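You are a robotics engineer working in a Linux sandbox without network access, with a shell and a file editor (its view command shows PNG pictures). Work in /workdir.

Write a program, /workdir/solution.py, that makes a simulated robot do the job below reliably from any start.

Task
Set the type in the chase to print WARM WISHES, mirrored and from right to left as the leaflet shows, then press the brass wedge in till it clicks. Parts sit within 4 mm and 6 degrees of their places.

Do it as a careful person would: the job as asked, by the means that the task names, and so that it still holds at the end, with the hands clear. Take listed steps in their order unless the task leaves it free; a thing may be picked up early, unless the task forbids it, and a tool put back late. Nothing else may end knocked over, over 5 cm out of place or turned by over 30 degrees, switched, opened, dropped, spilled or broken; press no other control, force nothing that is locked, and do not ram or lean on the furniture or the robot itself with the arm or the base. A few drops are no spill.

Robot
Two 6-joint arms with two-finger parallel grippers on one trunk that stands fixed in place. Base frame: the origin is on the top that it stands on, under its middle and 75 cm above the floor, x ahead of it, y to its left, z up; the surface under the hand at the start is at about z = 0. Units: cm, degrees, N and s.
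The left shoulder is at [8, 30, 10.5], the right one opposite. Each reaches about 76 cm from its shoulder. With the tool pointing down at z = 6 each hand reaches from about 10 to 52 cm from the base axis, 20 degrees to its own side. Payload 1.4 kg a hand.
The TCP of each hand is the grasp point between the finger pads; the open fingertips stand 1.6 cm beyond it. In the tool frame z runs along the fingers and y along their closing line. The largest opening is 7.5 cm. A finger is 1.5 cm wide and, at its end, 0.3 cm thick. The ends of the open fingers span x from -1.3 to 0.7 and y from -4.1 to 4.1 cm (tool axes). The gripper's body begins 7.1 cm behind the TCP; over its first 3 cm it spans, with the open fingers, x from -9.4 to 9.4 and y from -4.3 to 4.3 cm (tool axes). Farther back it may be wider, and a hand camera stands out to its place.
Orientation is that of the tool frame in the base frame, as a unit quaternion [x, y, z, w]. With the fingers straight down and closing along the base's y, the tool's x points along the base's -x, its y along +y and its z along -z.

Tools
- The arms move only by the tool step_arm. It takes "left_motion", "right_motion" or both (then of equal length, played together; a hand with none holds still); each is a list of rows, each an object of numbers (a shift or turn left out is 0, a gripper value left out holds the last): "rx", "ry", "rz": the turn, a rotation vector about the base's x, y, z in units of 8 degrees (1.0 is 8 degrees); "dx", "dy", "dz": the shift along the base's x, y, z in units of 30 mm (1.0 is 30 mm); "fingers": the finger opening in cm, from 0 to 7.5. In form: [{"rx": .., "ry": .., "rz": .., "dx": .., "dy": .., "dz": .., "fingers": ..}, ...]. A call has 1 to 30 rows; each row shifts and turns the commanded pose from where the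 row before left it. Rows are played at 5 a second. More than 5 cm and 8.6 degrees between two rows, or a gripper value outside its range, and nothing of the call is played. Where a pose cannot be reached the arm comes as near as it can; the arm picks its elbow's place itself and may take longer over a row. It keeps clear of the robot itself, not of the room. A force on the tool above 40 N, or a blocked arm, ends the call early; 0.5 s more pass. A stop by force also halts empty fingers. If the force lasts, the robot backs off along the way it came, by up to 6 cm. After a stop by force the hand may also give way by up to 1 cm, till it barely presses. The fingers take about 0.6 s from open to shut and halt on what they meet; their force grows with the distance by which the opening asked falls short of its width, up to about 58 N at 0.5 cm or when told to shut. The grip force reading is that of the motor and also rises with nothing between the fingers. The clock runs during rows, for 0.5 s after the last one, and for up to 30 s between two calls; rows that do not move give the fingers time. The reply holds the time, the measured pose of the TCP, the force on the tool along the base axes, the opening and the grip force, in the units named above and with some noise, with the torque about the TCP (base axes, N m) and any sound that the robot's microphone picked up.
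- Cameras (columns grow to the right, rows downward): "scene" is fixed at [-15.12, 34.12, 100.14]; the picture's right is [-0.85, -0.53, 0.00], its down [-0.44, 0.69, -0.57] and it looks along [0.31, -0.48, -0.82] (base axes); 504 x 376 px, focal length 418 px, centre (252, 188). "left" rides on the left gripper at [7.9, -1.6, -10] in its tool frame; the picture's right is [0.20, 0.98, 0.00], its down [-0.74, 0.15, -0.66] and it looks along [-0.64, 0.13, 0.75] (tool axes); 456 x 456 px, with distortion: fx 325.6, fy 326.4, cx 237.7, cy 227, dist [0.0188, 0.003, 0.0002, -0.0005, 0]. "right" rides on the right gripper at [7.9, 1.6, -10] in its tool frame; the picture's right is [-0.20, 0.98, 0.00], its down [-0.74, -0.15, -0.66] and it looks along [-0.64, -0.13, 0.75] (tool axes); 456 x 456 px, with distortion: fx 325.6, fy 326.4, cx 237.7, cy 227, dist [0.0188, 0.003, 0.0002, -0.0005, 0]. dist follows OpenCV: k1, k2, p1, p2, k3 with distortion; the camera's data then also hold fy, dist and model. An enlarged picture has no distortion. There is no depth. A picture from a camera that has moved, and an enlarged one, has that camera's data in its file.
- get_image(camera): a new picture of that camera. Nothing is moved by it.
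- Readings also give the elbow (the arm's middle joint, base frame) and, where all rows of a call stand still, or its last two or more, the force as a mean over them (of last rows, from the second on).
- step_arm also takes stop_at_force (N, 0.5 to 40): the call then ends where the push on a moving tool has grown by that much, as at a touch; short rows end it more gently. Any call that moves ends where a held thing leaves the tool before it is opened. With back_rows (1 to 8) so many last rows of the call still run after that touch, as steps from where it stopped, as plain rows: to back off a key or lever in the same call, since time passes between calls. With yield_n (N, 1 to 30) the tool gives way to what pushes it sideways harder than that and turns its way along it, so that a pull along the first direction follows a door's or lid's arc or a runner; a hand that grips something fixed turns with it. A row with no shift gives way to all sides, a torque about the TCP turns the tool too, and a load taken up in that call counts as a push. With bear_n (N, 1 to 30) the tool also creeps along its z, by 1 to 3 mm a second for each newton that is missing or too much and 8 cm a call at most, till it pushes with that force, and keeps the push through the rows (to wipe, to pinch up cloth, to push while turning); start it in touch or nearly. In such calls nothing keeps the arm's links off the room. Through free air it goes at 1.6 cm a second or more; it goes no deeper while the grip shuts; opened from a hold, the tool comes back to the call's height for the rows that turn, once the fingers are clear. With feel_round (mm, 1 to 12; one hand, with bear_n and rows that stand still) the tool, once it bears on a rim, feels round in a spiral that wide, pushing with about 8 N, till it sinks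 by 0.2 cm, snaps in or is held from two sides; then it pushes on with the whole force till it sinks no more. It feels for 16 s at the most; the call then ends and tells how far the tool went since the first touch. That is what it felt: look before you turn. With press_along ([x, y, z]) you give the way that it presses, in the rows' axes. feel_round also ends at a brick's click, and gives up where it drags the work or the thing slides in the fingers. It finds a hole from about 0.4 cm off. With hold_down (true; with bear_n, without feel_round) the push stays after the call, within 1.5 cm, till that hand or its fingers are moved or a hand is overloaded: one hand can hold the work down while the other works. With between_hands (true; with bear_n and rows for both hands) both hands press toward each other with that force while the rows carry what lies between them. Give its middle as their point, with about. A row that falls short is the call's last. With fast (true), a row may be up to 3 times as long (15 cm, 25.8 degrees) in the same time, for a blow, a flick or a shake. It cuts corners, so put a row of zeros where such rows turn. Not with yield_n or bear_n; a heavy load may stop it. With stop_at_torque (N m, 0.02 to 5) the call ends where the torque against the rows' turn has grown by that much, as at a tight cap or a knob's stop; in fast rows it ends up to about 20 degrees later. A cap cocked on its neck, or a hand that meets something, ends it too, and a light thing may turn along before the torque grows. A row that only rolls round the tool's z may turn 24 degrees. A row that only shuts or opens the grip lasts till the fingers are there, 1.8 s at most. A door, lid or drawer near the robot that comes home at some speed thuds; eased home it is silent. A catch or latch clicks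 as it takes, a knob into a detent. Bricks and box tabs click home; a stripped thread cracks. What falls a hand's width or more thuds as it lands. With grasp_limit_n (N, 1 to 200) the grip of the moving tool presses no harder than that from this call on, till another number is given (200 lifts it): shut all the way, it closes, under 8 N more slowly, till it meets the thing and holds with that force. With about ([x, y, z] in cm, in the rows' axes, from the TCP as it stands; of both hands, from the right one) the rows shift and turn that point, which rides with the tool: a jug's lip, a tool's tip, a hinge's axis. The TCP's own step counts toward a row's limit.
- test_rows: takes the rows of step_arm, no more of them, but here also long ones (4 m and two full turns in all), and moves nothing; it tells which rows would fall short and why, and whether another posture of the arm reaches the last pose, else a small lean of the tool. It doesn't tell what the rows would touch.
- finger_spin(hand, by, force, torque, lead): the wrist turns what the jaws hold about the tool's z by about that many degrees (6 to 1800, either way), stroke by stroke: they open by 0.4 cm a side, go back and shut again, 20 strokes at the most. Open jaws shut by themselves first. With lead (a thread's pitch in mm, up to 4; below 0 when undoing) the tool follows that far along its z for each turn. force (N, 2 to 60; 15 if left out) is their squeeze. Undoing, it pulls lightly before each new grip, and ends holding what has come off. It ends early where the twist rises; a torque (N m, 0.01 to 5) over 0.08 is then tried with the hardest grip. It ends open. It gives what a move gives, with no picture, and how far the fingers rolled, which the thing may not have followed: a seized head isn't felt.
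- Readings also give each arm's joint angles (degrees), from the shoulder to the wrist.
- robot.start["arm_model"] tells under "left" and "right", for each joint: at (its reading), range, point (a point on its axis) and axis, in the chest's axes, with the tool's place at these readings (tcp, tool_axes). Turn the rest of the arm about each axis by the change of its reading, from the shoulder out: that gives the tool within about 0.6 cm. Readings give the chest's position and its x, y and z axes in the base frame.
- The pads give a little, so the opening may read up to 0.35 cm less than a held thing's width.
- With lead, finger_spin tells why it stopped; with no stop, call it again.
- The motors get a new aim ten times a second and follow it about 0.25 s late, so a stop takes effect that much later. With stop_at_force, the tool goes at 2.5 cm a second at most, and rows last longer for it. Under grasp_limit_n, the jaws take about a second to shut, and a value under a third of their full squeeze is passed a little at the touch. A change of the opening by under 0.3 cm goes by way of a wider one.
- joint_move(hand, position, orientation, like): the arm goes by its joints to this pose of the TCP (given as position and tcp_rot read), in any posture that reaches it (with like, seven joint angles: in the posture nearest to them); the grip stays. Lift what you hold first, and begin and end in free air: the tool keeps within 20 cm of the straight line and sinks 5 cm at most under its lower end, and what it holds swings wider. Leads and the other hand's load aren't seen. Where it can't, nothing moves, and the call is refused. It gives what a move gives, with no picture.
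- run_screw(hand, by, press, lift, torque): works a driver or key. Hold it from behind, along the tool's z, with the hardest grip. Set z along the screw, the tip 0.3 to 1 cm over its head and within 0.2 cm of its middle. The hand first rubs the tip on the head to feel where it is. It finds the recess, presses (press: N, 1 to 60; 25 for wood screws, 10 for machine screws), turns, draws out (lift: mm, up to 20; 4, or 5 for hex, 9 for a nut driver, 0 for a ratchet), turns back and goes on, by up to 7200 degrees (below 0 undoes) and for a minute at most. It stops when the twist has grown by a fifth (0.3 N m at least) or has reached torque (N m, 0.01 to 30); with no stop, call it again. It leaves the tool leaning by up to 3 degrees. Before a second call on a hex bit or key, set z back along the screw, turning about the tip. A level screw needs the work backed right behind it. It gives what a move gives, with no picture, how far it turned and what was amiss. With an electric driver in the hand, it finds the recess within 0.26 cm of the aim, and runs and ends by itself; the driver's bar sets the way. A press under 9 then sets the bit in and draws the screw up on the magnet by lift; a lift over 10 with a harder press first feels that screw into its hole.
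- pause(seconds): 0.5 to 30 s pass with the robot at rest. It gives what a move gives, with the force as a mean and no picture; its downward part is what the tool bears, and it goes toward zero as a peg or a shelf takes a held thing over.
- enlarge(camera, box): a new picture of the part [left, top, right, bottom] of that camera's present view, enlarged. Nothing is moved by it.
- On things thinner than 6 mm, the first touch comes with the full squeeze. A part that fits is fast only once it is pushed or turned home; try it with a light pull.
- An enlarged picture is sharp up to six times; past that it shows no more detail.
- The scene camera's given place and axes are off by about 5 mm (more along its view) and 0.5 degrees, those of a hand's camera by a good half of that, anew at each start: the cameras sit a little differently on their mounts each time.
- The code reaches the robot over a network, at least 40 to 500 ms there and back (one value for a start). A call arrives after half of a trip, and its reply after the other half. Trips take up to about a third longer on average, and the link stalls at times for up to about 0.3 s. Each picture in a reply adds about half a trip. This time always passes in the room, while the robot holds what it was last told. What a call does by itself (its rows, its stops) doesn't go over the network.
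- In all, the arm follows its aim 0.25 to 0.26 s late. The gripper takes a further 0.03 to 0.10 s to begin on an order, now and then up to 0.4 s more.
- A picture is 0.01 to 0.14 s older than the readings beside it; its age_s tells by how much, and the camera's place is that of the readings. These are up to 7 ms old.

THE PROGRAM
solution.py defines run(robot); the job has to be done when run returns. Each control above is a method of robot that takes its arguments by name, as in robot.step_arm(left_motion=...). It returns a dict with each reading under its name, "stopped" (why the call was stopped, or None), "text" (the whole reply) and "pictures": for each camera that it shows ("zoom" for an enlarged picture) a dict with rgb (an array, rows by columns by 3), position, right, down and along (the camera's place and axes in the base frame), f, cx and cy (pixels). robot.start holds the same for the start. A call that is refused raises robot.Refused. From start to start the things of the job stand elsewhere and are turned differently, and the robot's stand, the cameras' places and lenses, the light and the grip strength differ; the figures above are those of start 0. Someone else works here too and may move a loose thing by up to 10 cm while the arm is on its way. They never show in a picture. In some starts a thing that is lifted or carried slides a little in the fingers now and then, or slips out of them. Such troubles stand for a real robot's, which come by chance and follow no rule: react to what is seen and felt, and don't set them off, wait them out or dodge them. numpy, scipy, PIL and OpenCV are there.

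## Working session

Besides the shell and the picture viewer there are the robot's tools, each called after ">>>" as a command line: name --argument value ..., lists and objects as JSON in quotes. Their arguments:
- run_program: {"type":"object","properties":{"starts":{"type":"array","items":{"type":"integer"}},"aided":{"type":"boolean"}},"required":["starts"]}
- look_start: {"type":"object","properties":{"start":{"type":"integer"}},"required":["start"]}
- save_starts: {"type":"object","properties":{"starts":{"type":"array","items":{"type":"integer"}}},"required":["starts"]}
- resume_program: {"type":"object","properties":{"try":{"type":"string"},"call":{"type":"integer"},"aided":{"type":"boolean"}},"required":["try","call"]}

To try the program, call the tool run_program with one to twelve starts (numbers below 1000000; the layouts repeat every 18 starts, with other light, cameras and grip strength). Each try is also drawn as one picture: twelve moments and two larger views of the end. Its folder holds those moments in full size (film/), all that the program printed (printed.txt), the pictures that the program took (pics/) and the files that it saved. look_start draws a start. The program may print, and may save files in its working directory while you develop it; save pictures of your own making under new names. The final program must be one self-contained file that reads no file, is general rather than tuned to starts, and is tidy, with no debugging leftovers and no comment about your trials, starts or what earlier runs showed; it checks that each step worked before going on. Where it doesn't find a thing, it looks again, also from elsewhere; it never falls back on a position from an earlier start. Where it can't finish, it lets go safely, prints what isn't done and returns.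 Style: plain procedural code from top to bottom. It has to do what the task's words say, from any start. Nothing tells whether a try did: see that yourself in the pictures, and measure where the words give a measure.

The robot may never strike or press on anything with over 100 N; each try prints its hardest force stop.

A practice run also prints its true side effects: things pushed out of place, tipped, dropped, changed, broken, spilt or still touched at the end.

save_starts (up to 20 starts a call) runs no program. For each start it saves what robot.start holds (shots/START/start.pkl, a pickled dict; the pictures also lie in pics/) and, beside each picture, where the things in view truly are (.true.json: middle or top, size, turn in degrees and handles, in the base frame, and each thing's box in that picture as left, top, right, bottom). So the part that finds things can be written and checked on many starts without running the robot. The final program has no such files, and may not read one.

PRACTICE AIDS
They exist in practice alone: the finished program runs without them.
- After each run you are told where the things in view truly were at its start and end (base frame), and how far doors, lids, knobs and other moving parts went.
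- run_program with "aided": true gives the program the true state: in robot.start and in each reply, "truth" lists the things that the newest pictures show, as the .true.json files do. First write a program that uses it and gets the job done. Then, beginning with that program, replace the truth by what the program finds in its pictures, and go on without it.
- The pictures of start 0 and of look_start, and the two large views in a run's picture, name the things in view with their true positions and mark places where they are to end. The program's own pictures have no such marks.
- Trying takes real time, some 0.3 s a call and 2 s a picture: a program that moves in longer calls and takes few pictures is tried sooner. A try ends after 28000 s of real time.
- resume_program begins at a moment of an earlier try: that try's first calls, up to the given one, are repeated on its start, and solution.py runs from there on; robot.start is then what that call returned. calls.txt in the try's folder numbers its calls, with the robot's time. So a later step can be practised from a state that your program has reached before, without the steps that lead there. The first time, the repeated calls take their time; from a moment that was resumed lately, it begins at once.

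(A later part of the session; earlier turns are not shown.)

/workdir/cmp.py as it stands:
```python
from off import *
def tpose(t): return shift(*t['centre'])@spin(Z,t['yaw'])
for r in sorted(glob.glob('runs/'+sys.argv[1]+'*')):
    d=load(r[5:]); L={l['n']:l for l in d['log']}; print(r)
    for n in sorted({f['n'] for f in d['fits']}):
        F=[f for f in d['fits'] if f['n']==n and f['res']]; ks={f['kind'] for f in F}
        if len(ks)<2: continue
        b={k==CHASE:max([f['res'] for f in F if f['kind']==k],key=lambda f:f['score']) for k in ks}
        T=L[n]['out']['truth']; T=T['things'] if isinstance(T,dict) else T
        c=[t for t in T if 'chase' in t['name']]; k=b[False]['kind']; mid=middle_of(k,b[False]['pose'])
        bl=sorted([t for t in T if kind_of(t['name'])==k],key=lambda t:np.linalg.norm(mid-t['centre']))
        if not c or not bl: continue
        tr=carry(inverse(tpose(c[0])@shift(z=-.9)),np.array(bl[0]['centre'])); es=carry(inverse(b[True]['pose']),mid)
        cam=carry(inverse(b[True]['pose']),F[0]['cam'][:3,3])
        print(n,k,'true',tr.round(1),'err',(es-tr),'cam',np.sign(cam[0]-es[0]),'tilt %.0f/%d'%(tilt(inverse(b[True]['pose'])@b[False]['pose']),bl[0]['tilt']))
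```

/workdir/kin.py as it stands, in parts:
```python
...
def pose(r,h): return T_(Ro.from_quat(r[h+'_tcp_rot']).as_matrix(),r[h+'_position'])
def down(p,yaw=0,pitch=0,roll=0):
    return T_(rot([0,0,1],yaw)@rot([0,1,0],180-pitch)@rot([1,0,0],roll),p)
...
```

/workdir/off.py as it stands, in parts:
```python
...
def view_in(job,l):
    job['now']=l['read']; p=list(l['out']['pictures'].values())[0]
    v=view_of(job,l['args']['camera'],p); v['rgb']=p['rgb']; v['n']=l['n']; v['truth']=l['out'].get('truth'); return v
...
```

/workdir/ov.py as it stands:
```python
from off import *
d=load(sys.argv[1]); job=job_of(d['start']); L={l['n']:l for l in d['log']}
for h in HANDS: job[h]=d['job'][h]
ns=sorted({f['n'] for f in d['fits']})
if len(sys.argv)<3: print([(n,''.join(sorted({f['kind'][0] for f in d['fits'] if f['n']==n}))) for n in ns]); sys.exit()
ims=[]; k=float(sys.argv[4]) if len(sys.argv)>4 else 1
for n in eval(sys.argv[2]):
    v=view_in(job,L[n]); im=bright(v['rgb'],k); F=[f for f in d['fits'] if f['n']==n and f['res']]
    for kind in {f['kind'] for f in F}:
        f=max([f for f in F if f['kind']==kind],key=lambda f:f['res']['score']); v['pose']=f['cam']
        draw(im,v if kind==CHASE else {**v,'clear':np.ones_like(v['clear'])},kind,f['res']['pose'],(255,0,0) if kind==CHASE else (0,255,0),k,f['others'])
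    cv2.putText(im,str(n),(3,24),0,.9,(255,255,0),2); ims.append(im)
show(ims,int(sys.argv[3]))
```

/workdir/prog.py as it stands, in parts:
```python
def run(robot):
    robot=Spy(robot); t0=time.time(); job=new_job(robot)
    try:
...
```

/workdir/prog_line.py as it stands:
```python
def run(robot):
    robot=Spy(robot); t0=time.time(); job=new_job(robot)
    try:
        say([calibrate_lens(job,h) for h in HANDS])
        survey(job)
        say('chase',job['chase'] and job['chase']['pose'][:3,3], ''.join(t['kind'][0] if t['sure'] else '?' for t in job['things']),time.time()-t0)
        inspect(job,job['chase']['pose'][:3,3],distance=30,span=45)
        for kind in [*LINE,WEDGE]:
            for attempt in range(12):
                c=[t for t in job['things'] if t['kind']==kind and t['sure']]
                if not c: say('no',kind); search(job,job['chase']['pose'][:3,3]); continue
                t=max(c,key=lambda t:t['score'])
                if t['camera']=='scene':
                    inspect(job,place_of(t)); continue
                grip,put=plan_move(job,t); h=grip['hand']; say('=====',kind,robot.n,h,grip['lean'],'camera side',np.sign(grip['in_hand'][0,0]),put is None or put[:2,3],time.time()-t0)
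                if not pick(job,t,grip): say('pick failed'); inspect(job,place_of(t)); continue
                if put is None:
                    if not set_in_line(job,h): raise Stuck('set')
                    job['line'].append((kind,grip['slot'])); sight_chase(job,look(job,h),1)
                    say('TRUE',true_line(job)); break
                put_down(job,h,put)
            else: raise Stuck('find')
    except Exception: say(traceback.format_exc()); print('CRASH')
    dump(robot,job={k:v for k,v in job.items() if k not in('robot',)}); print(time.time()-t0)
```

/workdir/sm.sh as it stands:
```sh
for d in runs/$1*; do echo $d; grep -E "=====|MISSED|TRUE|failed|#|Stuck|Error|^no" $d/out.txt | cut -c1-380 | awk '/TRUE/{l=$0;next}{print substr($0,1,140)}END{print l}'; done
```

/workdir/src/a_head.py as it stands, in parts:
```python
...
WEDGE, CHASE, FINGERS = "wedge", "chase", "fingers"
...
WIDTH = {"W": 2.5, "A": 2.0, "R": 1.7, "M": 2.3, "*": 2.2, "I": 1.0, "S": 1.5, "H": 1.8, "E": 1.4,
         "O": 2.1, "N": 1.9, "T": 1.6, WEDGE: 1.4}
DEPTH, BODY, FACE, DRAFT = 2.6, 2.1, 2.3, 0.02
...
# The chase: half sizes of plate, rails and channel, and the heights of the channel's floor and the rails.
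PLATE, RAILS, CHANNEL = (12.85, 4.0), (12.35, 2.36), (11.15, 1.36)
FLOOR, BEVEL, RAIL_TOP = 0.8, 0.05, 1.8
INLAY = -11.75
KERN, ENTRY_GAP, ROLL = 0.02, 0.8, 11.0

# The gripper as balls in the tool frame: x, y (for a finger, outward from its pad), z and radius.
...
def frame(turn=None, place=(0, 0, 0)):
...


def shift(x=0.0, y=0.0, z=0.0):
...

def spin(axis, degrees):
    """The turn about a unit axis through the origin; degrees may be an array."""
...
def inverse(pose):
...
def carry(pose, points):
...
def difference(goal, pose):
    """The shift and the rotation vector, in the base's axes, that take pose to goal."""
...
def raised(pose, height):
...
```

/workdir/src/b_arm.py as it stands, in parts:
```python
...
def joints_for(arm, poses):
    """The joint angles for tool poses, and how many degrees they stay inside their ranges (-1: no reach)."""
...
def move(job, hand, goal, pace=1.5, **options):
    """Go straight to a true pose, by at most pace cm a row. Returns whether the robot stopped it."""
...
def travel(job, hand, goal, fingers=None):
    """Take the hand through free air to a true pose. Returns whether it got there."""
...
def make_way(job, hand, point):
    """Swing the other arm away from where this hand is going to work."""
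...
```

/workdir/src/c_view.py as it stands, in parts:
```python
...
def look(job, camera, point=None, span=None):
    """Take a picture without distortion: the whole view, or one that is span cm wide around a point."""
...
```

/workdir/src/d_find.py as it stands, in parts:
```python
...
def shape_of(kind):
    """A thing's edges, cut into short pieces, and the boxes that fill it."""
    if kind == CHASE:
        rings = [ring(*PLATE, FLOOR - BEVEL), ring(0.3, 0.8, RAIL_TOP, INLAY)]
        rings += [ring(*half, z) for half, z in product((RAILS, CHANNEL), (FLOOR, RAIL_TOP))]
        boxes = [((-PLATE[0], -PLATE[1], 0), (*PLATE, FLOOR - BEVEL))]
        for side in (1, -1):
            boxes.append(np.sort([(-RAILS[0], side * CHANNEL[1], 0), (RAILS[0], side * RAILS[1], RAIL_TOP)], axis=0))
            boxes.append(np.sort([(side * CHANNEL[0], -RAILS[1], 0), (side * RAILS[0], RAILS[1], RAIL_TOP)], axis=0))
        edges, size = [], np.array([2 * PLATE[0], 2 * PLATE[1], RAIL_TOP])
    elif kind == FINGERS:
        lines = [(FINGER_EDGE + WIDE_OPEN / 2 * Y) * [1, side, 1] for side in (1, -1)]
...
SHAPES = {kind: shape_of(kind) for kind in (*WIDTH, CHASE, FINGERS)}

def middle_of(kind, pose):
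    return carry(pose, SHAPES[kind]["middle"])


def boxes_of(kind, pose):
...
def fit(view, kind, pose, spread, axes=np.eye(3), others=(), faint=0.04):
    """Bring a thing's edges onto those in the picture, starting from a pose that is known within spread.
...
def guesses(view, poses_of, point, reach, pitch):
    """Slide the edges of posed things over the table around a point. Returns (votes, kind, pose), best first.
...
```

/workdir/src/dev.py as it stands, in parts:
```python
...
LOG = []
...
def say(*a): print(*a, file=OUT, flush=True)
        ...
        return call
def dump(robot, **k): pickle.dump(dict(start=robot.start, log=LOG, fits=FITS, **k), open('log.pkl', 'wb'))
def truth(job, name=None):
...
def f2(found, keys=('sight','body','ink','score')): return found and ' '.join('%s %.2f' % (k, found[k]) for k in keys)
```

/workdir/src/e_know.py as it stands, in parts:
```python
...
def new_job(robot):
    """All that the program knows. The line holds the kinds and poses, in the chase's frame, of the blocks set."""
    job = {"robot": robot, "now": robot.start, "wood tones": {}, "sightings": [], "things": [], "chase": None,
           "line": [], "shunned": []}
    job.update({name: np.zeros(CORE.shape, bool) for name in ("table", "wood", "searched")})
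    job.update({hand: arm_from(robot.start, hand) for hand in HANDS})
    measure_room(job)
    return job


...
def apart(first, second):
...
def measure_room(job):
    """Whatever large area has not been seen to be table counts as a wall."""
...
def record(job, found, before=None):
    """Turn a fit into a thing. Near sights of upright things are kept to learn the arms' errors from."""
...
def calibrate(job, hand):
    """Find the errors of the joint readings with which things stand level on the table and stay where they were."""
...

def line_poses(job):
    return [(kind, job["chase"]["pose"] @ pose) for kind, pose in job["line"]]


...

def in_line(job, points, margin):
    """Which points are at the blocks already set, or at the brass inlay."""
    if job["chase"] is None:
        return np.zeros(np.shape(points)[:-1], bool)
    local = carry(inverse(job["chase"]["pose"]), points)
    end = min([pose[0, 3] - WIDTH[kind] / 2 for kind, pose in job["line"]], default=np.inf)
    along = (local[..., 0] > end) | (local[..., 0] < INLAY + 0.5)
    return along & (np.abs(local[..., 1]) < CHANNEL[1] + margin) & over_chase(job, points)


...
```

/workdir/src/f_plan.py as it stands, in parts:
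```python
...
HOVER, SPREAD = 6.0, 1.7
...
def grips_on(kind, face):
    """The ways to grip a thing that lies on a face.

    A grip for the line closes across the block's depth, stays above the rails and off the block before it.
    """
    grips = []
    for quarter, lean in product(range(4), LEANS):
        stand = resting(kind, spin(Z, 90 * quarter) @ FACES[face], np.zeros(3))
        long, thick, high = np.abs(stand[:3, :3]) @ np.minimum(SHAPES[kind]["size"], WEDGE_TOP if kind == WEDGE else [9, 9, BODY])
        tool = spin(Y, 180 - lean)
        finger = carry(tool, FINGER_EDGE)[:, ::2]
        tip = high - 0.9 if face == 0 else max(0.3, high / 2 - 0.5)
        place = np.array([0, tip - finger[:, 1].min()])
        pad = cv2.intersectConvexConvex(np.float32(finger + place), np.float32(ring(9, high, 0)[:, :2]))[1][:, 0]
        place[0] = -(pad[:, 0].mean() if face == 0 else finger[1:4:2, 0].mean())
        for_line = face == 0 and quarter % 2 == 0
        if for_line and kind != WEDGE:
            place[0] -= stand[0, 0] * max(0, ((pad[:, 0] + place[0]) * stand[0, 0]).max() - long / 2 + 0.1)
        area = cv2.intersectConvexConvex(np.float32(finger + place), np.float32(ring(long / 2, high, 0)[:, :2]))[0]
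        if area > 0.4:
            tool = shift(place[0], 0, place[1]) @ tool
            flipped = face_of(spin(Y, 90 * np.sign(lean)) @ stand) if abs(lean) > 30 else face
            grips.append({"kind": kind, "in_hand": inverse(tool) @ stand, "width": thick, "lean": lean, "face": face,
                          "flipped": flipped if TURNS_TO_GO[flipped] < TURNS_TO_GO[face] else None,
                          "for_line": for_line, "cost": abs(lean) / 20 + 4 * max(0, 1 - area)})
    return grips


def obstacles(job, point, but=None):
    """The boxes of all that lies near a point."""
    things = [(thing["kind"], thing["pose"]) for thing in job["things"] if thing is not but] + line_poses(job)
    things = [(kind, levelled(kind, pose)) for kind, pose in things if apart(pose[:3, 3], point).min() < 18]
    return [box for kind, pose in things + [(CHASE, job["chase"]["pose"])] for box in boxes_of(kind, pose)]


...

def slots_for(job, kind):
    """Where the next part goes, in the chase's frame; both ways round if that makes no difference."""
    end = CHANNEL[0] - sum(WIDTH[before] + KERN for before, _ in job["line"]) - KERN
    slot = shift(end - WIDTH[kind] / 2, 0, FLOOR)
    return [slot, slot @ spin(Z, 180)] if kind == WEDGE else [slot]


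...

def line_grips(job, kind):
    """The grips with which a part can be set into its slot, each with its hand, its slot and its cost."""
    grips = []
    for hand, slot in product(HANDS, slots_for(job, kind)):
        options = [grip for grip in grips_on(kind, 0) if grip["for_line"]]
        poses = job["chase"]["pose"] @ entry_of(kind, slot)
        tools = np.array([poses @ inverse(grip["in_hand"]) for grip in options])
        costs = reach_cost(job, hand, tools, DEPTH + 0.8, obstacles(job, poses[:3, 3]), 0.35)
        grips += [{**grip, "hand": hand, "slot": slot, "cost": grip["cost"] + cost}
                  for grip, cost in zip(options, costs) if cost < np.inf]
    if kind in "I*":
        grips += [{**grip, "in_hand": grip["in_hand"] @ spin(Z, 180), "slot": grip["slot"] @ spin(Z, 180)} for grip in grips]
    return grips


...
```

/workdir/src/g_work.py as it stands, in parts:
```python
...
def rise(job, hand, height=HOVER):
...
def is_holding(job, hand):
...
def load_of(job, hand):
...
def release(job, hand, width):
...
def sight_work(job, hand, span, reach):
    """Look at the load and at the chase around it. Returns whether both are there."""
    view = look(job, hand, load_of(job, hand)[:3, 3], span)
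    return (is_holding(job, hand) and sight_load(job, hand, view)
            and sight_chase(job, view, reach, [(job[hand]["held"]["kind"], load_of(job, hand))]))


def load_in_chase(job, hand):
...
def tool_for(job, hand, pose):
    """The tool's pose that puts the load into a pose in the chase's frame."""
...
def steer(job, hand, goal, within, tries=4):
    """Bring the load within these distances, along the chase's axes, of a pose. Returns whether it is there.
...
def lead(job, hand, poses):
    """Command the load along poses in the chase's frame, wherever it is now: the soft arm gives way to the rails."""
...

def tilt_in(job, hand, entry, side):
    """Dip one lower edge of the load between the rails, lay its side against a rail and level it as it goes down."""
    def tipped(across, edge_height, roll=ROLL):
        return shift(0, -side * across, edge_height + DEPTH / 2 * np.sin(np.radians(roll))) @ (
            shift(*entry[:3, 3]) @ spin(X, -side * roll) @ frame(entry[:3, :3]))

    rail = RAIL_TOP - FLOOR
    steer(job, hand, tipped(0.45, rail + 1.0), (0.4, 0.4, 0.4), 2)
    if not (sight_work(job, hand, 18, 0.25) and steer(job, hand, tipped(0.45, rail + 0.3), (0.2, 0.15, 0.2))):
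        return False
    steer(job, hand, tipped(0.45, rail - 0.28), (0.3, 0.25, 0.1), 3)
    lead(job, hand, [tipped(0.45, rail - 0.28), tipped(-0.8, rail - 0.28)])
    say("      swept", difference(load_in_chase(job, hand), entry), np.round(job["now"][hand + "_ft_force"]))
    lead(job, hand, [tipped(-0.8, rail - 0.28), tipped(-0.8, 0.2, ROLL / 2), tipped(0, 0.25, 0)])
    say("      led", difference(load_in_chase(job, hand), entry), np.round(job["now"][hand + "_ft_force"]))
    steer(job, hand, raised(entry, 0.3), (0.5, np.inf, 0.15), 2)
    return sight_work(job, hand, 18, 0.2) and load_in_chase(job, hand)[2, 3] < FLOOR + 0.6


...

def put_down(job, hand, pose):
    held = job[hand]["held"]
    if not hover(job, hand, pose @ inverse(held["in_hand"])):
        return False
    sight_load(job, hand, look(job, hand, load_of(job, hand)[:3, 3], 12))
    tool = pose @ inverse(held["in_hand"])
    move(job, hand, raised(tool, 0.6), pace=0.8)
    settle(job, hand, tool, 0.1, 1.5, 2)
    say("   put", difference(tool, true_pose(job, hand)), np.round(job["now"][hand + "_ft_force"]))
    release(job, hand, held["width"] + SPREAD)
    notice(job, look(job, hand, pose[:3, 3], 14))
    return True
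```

```bash
cd /workdir
python - <<'EOF'
s=open('/workdir/src/a_head.py').read()
s=s.replace("FLOOR, BEVEL, RAIL_TOP = 0.8, 0.05, 1.8","FLOOR, RAIL_TOP = 0.8, 1.8").replace("(12.85, 4.0), (12.35, 2.36)","(12.8, 3.95), (12.34, 2.36)")
s=s.replace("KERN, ENTRY_GAP, ROLL = 0.02, 0.8, 11.0\n",'''
# How far from tight each part is left, so that the play in the line is shared out; and the roll for tilting one in.
EASE = (-0.05,) * 8 + (0.08, 0.16, 0.24, 0.36)
ROLL = 15.0
''')
open('/workdir/src/a_head.py','w').write(s)
s=open('/workdir/src/d_find.py').read()
s=s.replace("FLOOR - BEVEL","FLOOR")
s=s.replace('''def middle_of(kind, pose):''','''def filled_chase(line):
    """The chase's shape with the blocks of a line in it. The last two lend it their edges."""
    shape = shape_of(CHASE)
    for index, (kind, slot) in enumerate(line):
        part = SHAPES[kind]
        added = {"boxes": np.sort(carry(slot, part["boxes"]), axis=1)}
        if index >= len(line) - 2:
            added.update(points=carry(slot, part["points"]), halves=part["halves"] @ slot[:3, :3].T, inked=part["inked"])
        shape.update({key: np.concatenate([shape[key], values]) for key, values in added.items()})
    return shape


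def middle_of(kind, pose):''')
open('/workdir/src/d_find.py','w').write(s)

s=open('/workdir/src/e_know.py').read()
a=s.index("def line_poses(job):"); b=s.index("def in_line(")
s=s[:a]+'''def set_line(job, line):
    job["line"] = line
    SHAPES[CHASE] = filled_chase(line)


def sight_chase(job, view, reach, load=()):
    """Find the chase again, within reach of where it was. Returns whether it is there."""
    old = job["chase"]["pose"]
    starts, spread = [old], np.repeat([min(reach, 0.45), min(2.5 * reach, 1.3)], 3)
    if reach > 0.5:
        turns = old @ spin(Z, np.arange(-3 * reach, 3.1 * reach, 1.5))
        starts += [pose for _, _, pose in guesses(view, {CHASE: turns}, carry(old, 1.3 * Z), reach, 0.25)[:3]]
    others = [(pose, low - 0.15, high + 0.25) for pose, low, high in load]
    fits = filter(None, [fit(view, CHASE, pose, spread, pose[:3, :3], others, 0.07) for pose in starts])
    found = max(fits, key=lambda item: item["score"] - 1.5 * apart(item["pose"][:3, 3], old[:3, 3]), default=None)
    say("   chase", reach, f2(found), found and difference(inverse(old) @ found["pose"], np.eye(4)))
    if found is None or found["body"] < 0.52 or found["sight"] < 0.12:
        return False
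    job["chase"] = record(job, {**found, "sure": True}, job["chase"])
    return True


'''+s[b:]
s=s.replace('''           "line": [], "shunned": []}''','''           "shunned": []}''').replace('''    measure_room(job)
    return job
''','''    set_line(job, [])
    measure_room(job)
    return job
''')
open('/workdir/src/e_know.py','w').write(s)

s=open('/workdir/src/f_plan.py').read()
s=s.replace(" if thing is not but] + line_poses(job)"," if thing is not but]").replace("tip = high - 0.9 if","tip = high - 0.85 if")
a=s.index("def slots_for("); b=s.index("def line_grips(")
s=s[:a]+'''def line_end(job):
    """Where the line would end if it were tight."""
    return CHANNEL[0] - sum(WIDTH[kind] for kind, _ in job["line"])


def slots_for(job, kind):
    """Where the next part goes, in the chase's frame; the wedge may go either way round."""
    slot = shift(line_end(job) - WIDTH[kind] / 2 - EASE[len(job["line"])], 0, FLOOR)
    return [slot, slot @ spin(Z, 180)] if kind == WEDGE else [slot]


def entry_of(kind, slot):
    """Where a part goes down between the rails: clear of the part before it and of the far end."""
    behind = slot[0, 3] - WIDTH[kind] / 2 + CHANNEL[0]
    return slot if kind == WEDGE else shift(-min(1.2, behind / 2)) @ slot


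'''+s[b:]
open('/workdir/src/f_plan.py','w').write(s)

s=open('/workdir/src/g_work.py').read()
s=s.replace('''sight_chase(job, view, reach, [(job[hand]["held"]["kind"], load_of(job, hand))]))''','''sight_chase(job, view, reach, boxes_of(job[hand]["held"]["kind"], load_of(job, hand))))''')
a=s.index("def tilt_in("); b=s.index("def put_down(")
s=s[:a]+'''def rolled(entry, side, across, edge, roll=ROLL):
    """A part's pose with its lower edge on that side so high above the floor, and its foot so far off toward it."""
    height = edge + DEPTH / 2 * np.sin(np.radians(roll))
    return shift(entry[0, 3], side * across, FLOOR + height) @ spin(X, -side * roll) @ frame(entry[:3, :3])


def tilt_in(job, hand, entry, side, dip):
    """Dip one lower edge of the load between the rails, lay its side against a rail and level it as it goes down."""
    rail = RAIL_TOP - FLOOR
    steer(job, hand, rolled(entry, side, -0.45, rail + 1.7), (0.4, 0.4, 0.4), 2)
    if not (sight_work(job, hand, 20, 0.25) and steer(job, hand, rolled(entry, side, -0.45, rail + 0.35), (0.25, 0.2, 0.2), 3)):
        return False
    dipped = rolled(entry, side, -0.45, rail - dip)
    steer(job, hand, dipped, (0.4, 0.3, 0.1), 2)
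    stalled = max(0.0, (load_in_chase(job, hand) - dipped)[2, 3] - 0.12)
    lead(job, hand, [raised(dipped, -2 * stalled), rolled(entry, side, 0.7, rail - dip)])
    say("      swept", difference(load_in_chase(job, hand), entry), np.round(job["now"][hand + "_ft_force"]))
    lead(job, hand, [rolled(entry, side, *way) for way in ((0.7, rail - dip), (0.7, 0.3, ROLL / 2), (0, 0.35, 0))])
    say("      led", difference(load_in_chase(job, hand), entry), np.round(job["now"][hand + "_ft_force"]))
    return sight_work(job, hand, 20, 0.25) and load_in_chase(job, hand)[2, 3] < RAIL_TOP - 0.35


def look_over(job, hand, entry):
    """Hover where the end of the line, or of the channel, shows in front of the load, and look."""
    tool, chase = tool_for(job, hand, entry), job["chase"]["pose"]
    mark = line_end(job) + 1.5 if entry[0, 3] > -6.5 else -RAILS[0]
    back = mark - 3 * np.sign(tool[:3, 0] @ chase[:3, 0]) - entry[0, 3]
    make_way(job, hand, tool[:3, 3])
    for share in (1, 0.5, 0):
        if travel(job, hand, raised(tool_for(job, hand, shift(share * back) @ entry), HOVER)):
            return sight_work(job, hand, 40, 2)
    return False


def set_in_line(job, hand):
    """Put the load between the rails and slide it up to the line. Returns whether it was let go there."""
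    held = job[hand]["held"]
    kind, slot = held["kind"], held["slot"]
    entry = entry_of(kind, slot)
    if not look_over(job, hand, entry):
        return False
    calibrate(job, hand)
    spare = joints_for(job[hand], [tool_for(job, hand, rolled(entry, side, 0, 1)) for side in (1, -1)])[1]
    side, dip = (1, -1)[np.argmax(np.minimum(spare, 12) + (np.arange(2) == len(job["line"]) % 2))], 0.3
    say("   side", side, spare)
    move(job, hand, tool_for(job, hand, raised(entry, 4.0)))
    for _ in range(3):
        if tilt_in(job, hand, entry, side, dip):
            break
        say("   MISSED", load_in_chase(job, hand)[:3, 3] - entry[:3, 3])
        if not is_holding(job, hand):
            return False
        dip += 0.12 * np.sign(side * load_in_chase(job, hand)[1, 3])
        rise(job, hand, 3.0)
    else:
        rise(job, hand, 3.5)
        return False
    for _ in range(3):
        steer(job, hand, shift(-0.03, 0, 0.3) @ slot, (0.07, np.inf, 0.2), 3)
        sight_work(job, hand, 22, 0.2)
        if load_in_chase(job, hand)[0, 3] > slot[0, 3] - 0.12:
            break
    say("      final", difference(load_in_chase(job, hand), slot), np.round(job["now"][hand + "_ft_force"]))
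    lead(job, hand, [slot, raised(slot, FLOOR - load_in_chase(job, hand)[2, 3])])
    release(job, hand, DEPTH + 1.0)
    return True


'''+s[b:]
open('/workdir/src/g_work.py','w').write(s)
s=open('/workdir/prog_line.py').read()
s=s.replace("job['line'].append((kind,grip['slot'])); sight_chase(job,look(job,h),1)","set_line(job,job['line']+[(kind,grip['slot'])]); sight_chase(job,look(job,h),0.4)")
open('/workdir/prog.py','w').write(s)
EOF
cat >> src/dev.py <<'EOF'
_set_line = set_line
LINES = []
def set_line(job, line): LINES.append((len(LOG), line)); _set_line(job, line)
EOF
sed -i "s/fits=FITS, \*\*k)/fits=FITS, lines=LINES, **k)/" src/dev.py
python - <<'EOF'
s=open('/workdir/ov.py').read()
s=s.replace("    v=view_in(job,L[n]);","    set_line(job,[l for m,l in d['lines'] if m<n][-1]); v=view_in(job,L[n]);")
open('/workdir/ov.py','w').write(s)
EOF
sh mk.sh
```

```text
(no output)
```

>>> run_program --starts '[11,15,17]' --aided true

```text
start 11: the program ran to its end; ended at 181 s after 135 calls; force stops 0; side effects: none; picture: runs/015_start11/film.png
truly, at the start (base frame, cm): type chase middle [25.4, -23.4, 0.9], turned -90.0 degrees; letter w block middle [46.1, -3.2, 1.2], turned 163.0 degrees; letter a block middle [35.7, -13.1, 1.2], turned 41.0 degrees; letter r block middle [30.2, 0.5, 1.6], turned 152.0 degrees; letter m block middle [33.0, -21.9, 1.2], turned -132.0 degrees; letter w block middle [43.4, -29.2, 1.3], turned 168.0 degrees; letter i block middle [38.7, -26.0, 1.4], turned -46.0 degrees; letter s block middle [43.5, -50.4, 1.2], turned 110.0 degrees; letter h block middle [22.2, -52.9, 1.6], turned 61.0 degrees; letter e block middle [40.2, 10.6, 1.2], turned -148.0 degrees; letter s block middle [12.0, -44.6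, 1.2], turned 147.0 degrees; brass wedge middle [42.2, -17.8, 1.6], turned 112.0 degrees; printed proof card middle [39.9, -29.2, 0.1], turned -91.0 degrees; round album tag middle [44.5, 24.0, 1.8], turned -86.0 degrees; snowflake stud middle [32.8, 29.5, 0.4], turned -90.0 degrees; teal album cover middle [44.5, 39.5, 2.3], turned -91.0 degrees
truly, at the end (base frame, cm): type chase middle [25.4, -23.4, 0.9], turned -90.0 degrees; letter w block middle [25.4, -33.1, 2.0], turned -89.0 degrees; letter a block middle [25.5, -30.9, 2.0], turned -89.0 degrees; letter r block middle [25.4, -29.0, 2.0], turned -90.0 degrees; letter m block middle [25.4, -27.0, 2.0], turned -90.0 degrees; letter w block middle [43.4, -26.0, 1.3], turned 179.0 degrees; letter i block middle [38.7, -26.0, 1.4], turned -46.0 degrees; letter s block middle [43.5, -50.4, 1.2], turned 110.0 degrees; letter h block middle [22.2, -52.9, 1.6], turned 61.0 degrees; letter e block middle [40.2, 10.6, 1.2], turned -148.0 degrees; letter s block middle [12.0, -44.6, 1.2], turned 147.0 degrees; brass wedge middle [42.2, -17.8, 1.6], turned 112.0 degrees; snowflake stud middle [32.8, 29.5, 0.4], turned -90.0 degrees; snowflake stud middle [27.5, 29.5, 0.4], turned -90.0 degrees; paper leaf spray middle [31.0, 22.5, 1.1], turned -90.0 degrees; leaf rest middle [31.0, 22.5, 0.4], turned -90.0 degrees
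CRASH
221.1081166267395

start 15: the program ran to its end; ended at 116 s after 94 calls; force stops 0; side effects: type is still touched; picture: runs/015_start15/film.png
truly, at the start (base frame, cm): type chase middle [27.9, -12.3, 0.9], turned -88.0 degrees; letter w block middle [36.2, -5.4, 1.2], turned -27.0 degrees; letter a block middle [18.2, -3.6, 1.2], turned -123.0 degrees; letter r block middle [43.2, 13.1, 1.2], turned -31.0 degrees; letter m block middle [40.3, -22.9, 1.4], turned 2.0 degrees; snowflake block middle [31.5, 15.8, 1.6], turned -134.0 degrees; letter w block middle [36.8, -35.7, 1.6], turned 155.0 degrees; letter i block middle [38.2, 23.5, 1.2], turned 105.0 degrees; letter s block middle [11.7, -41.3, 1.2], turned 103.0 degrees; letter h block middle [39.2, -30.0, 1.6], turned 156.0 degrees; letter e block middle [41.4, -5.8, 1.2], turned -34.0 degrees; letter s block middle [18.2, -41.4, 1.2], turned -145.0 degrees; brass wedge middle [45.3, -9.1, 0.7], turned -130.0 degrees; round album tag middle [44.5, 34.0, 1.8], turned -86.0 degrees; paper leaf spray middle [31.0, 32.5, 1.1], turned -90.0 degrees; leaf rest middle [31.0, 32.5, 0.4], turned -90.0 degrees
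truly, at the end (base frame, cm): type chase middle [27.9, -12.3, 0.9], turned -88.0 degrees; letter w block middle [28.1, -22.1, 2.0], turned -89.0 degrees; letter a block middle [28.1, -19.8, 2.0], turned -88.0 degrees; letter r block middle [24.1, -15.9, 3.0], turned -92.0 degrees; letter m block middle [40.3, -22.9, 1.4], turned 2.0 degrees; snowflake block middle [31.5, 15.8, 1.6], turned -134.0 degrees; letter w block middle [36.8, -35.7, 1.6], turned 155.0 degrees; letter i block middle [38.2, 23.5, 1.2], turned 105.0 degrees; letter s block middle [11.7, -41.3, 1.2], turned 103.0 degrees; letter h block middle [39.2, -30.0, 1.6], turned 156.0 degrees; letter e block middle [41.4, -5.8, 1.2], turned -34.0 degrees; brass wedge middle [45.3, -9.1, 0.7], turned -130.0 degrees; letter t block middle [32.4, -36.6, 1.6], turned -84.0 degrees; red type tray middle [32.4, -36.6, 0.4], turned -86.0 degrees; printed proof card middle [41.3, -17.1, 0.1], turned -113.0 degrees; green type tray middle [29.5, 11.5, 0.4], turned -90.0 degrees
CRASH
136.81922554969788

start 17: the program ran to its end; ended at 406 s after 296 calls; force stops 0; side effects: none; picture: runs/015_start17/film.png
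truly, at the start (base frame, cm): type chase middle [20.5, -1.5, 0.9], turned -44.0 degrees; letter w block middle [51.6, 26.8, 1.2], turned 138.0 degrees; letter a block middle [26.3, -25.5, 1.6], turned 108.0 degrees; letter r block middle [42.1, 7.1, 1.2], turned 17.0 degrees; letter m block middle [13.4, -21.9, 1.2], turned -103.0 degrees; snowflake block middle [47.0, 18.8, 1.2], turned -58.0 degrees; letter w block middle [22.9, -18.1, 1.2], turned -103.0 degrees; letter i block middle [24.7, 38.7, 1.2], turned 90.0 degrees; letter s block middle [36.3, -34.8, 1.6], turned -94.0 degrees; letter h block middle [41.1, -16.9, 1.3], turned 125.0 degrees; letter e block middle [42.4, 13.8, 1.2], turned 71.0 degrees; letter s block middle [37.6, -12.2, 1.4], turned 102.0 degrees; brass wedge middle [36.5, 5.1, 1.6], turned 97.0 degrees; letter o block middle [35.5, 21.5, 1.6], turned -96.0 degrees; letter t block middle [30.8, -30.7, 1.6], turned -91.0 degrees; red type tray middle [30.8, -30.7, 0.4], turned -93.0 degrees
truly, at the end (base frame, cm): type chase middle [20.5, -1.5, 0.9], turned -44.0 degrees; letter w block middle [27.5, -8.4, 2.0], turned -44.0 degrees; letter a block middle [26.0, -6.7, 2.0], turned -44.0 degrees; letter r block middle [24.6, -5.5, 2.0], turned -44.0 degrees; letter m block middle [23.2, -4.1, 2.0], turned -44.0 degrees; snowflake block middle [21.5, -2.5, 2.0], turned -45.0 degrees; letter w block middle [19.8, -0.8, 2.0], turned -45.0 degrees; letter i block middle [24.7, 38.7, 1.2], turned 90.0 degrees; letter s block middle [36.3, -34.8, 1.6], turned -94.0 degrees; letter h block middle [41.1, -16.9, 1.3], turned 125.0 degrees; letter e block middle [42.4, 13.8, 1.2], turned 71.0 degrees; letter s block middle [37.6, -12.2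, 1.4], turned 102.0 degrees; brass wedge middle [36.5, 5.1, 1.6], turned 97.0 degrees; paper leaf spray middle [31.0, 42.5, 1.1], turned -90.0 degrees; letter n block middle [23.5, 21.5, 1.6], turned -94.0 degrees; leaf rest middle [31.0, 42.5, 0.4], turned -90.0 degrees
CRASH
439.80453419685364
```

```bash
cd /workdir && sh sm.sh 015 | sed 's/camera side/cs/; s/\.[0-9]\{6,\}//'
```

```text
runs/015_start11
===== W 15 right 14 cs 1.0 True 35
===== A 46 right 0 cs -1.0 True 77
===== R 76 right 0 cs -1.0 True 120
===== M 107 right 0 cs 1.0 True 181
    grip,put=plan_move(job,t); h=grip['hand']; say('=====',kind,robot.n,h,grip['lean'],'cs',np.sign(grip['in_hand'][0,0]),put is No
TypeError: cannot unpack non-iterable NoneType object
TRUE chase [25.4, -23.4, 0.9] -90.0:  W(9.7,0.0,2.0,y1,t0) A(7.5,0.1,2.0,y1,t0) R(5.6,0.0,2.0,y0,t0) M(3.6,0.0,2.0,y0,t0)
runs/015_start15
===== W 13 right 0 cs -1.0 True 28
===== A 46 right 0 cs 1.0 True 70
===== R 79 left 26 cs -1.0 True 113
    if not set_in_line(job,h): raise Stuck('set')
<run_path>.Stuck: set
TRUE chase [27.9, -12.3, 0.9] -88.0:  W(9.8,-0.1,2.0,y-1,t0) A(7.5,-0.1,2.0,y0,t0)
runs/015_start17
===== W 14 left 14 cs 1.0 [27.  4.] 30
===== W 35 right 0 cs -1.0 True 56
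   MISSED [-0.02  0.31  2.95]
   MISSED [0.07 0.58 3.03]
===== A 87 right 0 cs 1.0 True 125
===== R 127 left 14 cs -1.0 True 196
===== M 157 left 43 cs -1.0 True 242
   hover failed [-0.03 -0.05  0.33 -0.73 -0.33 -0.72]
pick failed
===== M 162 right -31 cs 1.0 True 253
   hover failed [ 0.3  -0.01 -0.08 -0.1  -0.31  0.65]
pick failed
===== M 166 left 43 cs -1.0 True 260
   hover failed [-0.03 -0.16 -0.21 -0.15  0.04 -0.69]
pick failed
===== M 172 right -12 cs 1.0 [ 17. -10.] 271
===== M 191 right 0 cs -1.0 True 299
===== * 223 left 14 cs 1.0 True 344
===== W 254 right 0 cs 1.0 True 388
   MISSED [-0.15 -0.27  0.81]
    grip,put=plan_move(job,t); h=grip['hand']; say('=====',kind,robot.n,h,grip['lean'],'cs',np.sign(grip['in_hand'][0,0]),put is No
TypeError: cannot unpack non-iterable NoneType object
TRUE chase [20.5, -1.5, 0.9] -44.0:  W(9.8,-0.1,2.0,y0,t0) A(7.6,0.1,2.0,y0,t0) R(5.7,-0.0,2.0,y0,t0) M(3.7,0.0,2.0,y0,t0) *(1.4,-0.0,2.0,y-1,t0) W(-1.0,0.0,2.0,y-1,t0)
```

```bash
cd /workdir && ls && wc -l src/*.py prog.py
```

```text
a.txt
b.txt
cal.pkl
close.pkl
cmp.py
edge0.py
ex.py
kin.py
lst.py
mk.sh
mont.py
off.py
out.txt
ov.py
pics
prog.py
prog_line.py
runs
shots
sm.sh
solution.py
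src
start0
t1.pkl
t1.py
t10.py
t11.py
t12.py
t13.py
t14.py
t15.py
t16.py
t16_0.pkl
t16_1.pkl
t17.py
t18.py
t19.py
t2.py
t20.py
t20_0.pkl
t20_1.pkl
t21.py
t22.py
t23.py
t24.py
t25.py
t26.py
t3.py
t4.pkl
t4.py
t5.py
t6.py
t7.py
t8.py
t9.py
t9_0.pkl
t9_1.pkl
t9a.txt
t9b.txt
  136 src/a_head.py
  293 src/b_arm.py
  121 src/c_view.py
  365 src/d_find.py
   47 src/dev.py
  234 src/e_know.py
  173 src/f_plan.py
  210 src/g_work.py
   24 prog.py
 1603 total
```

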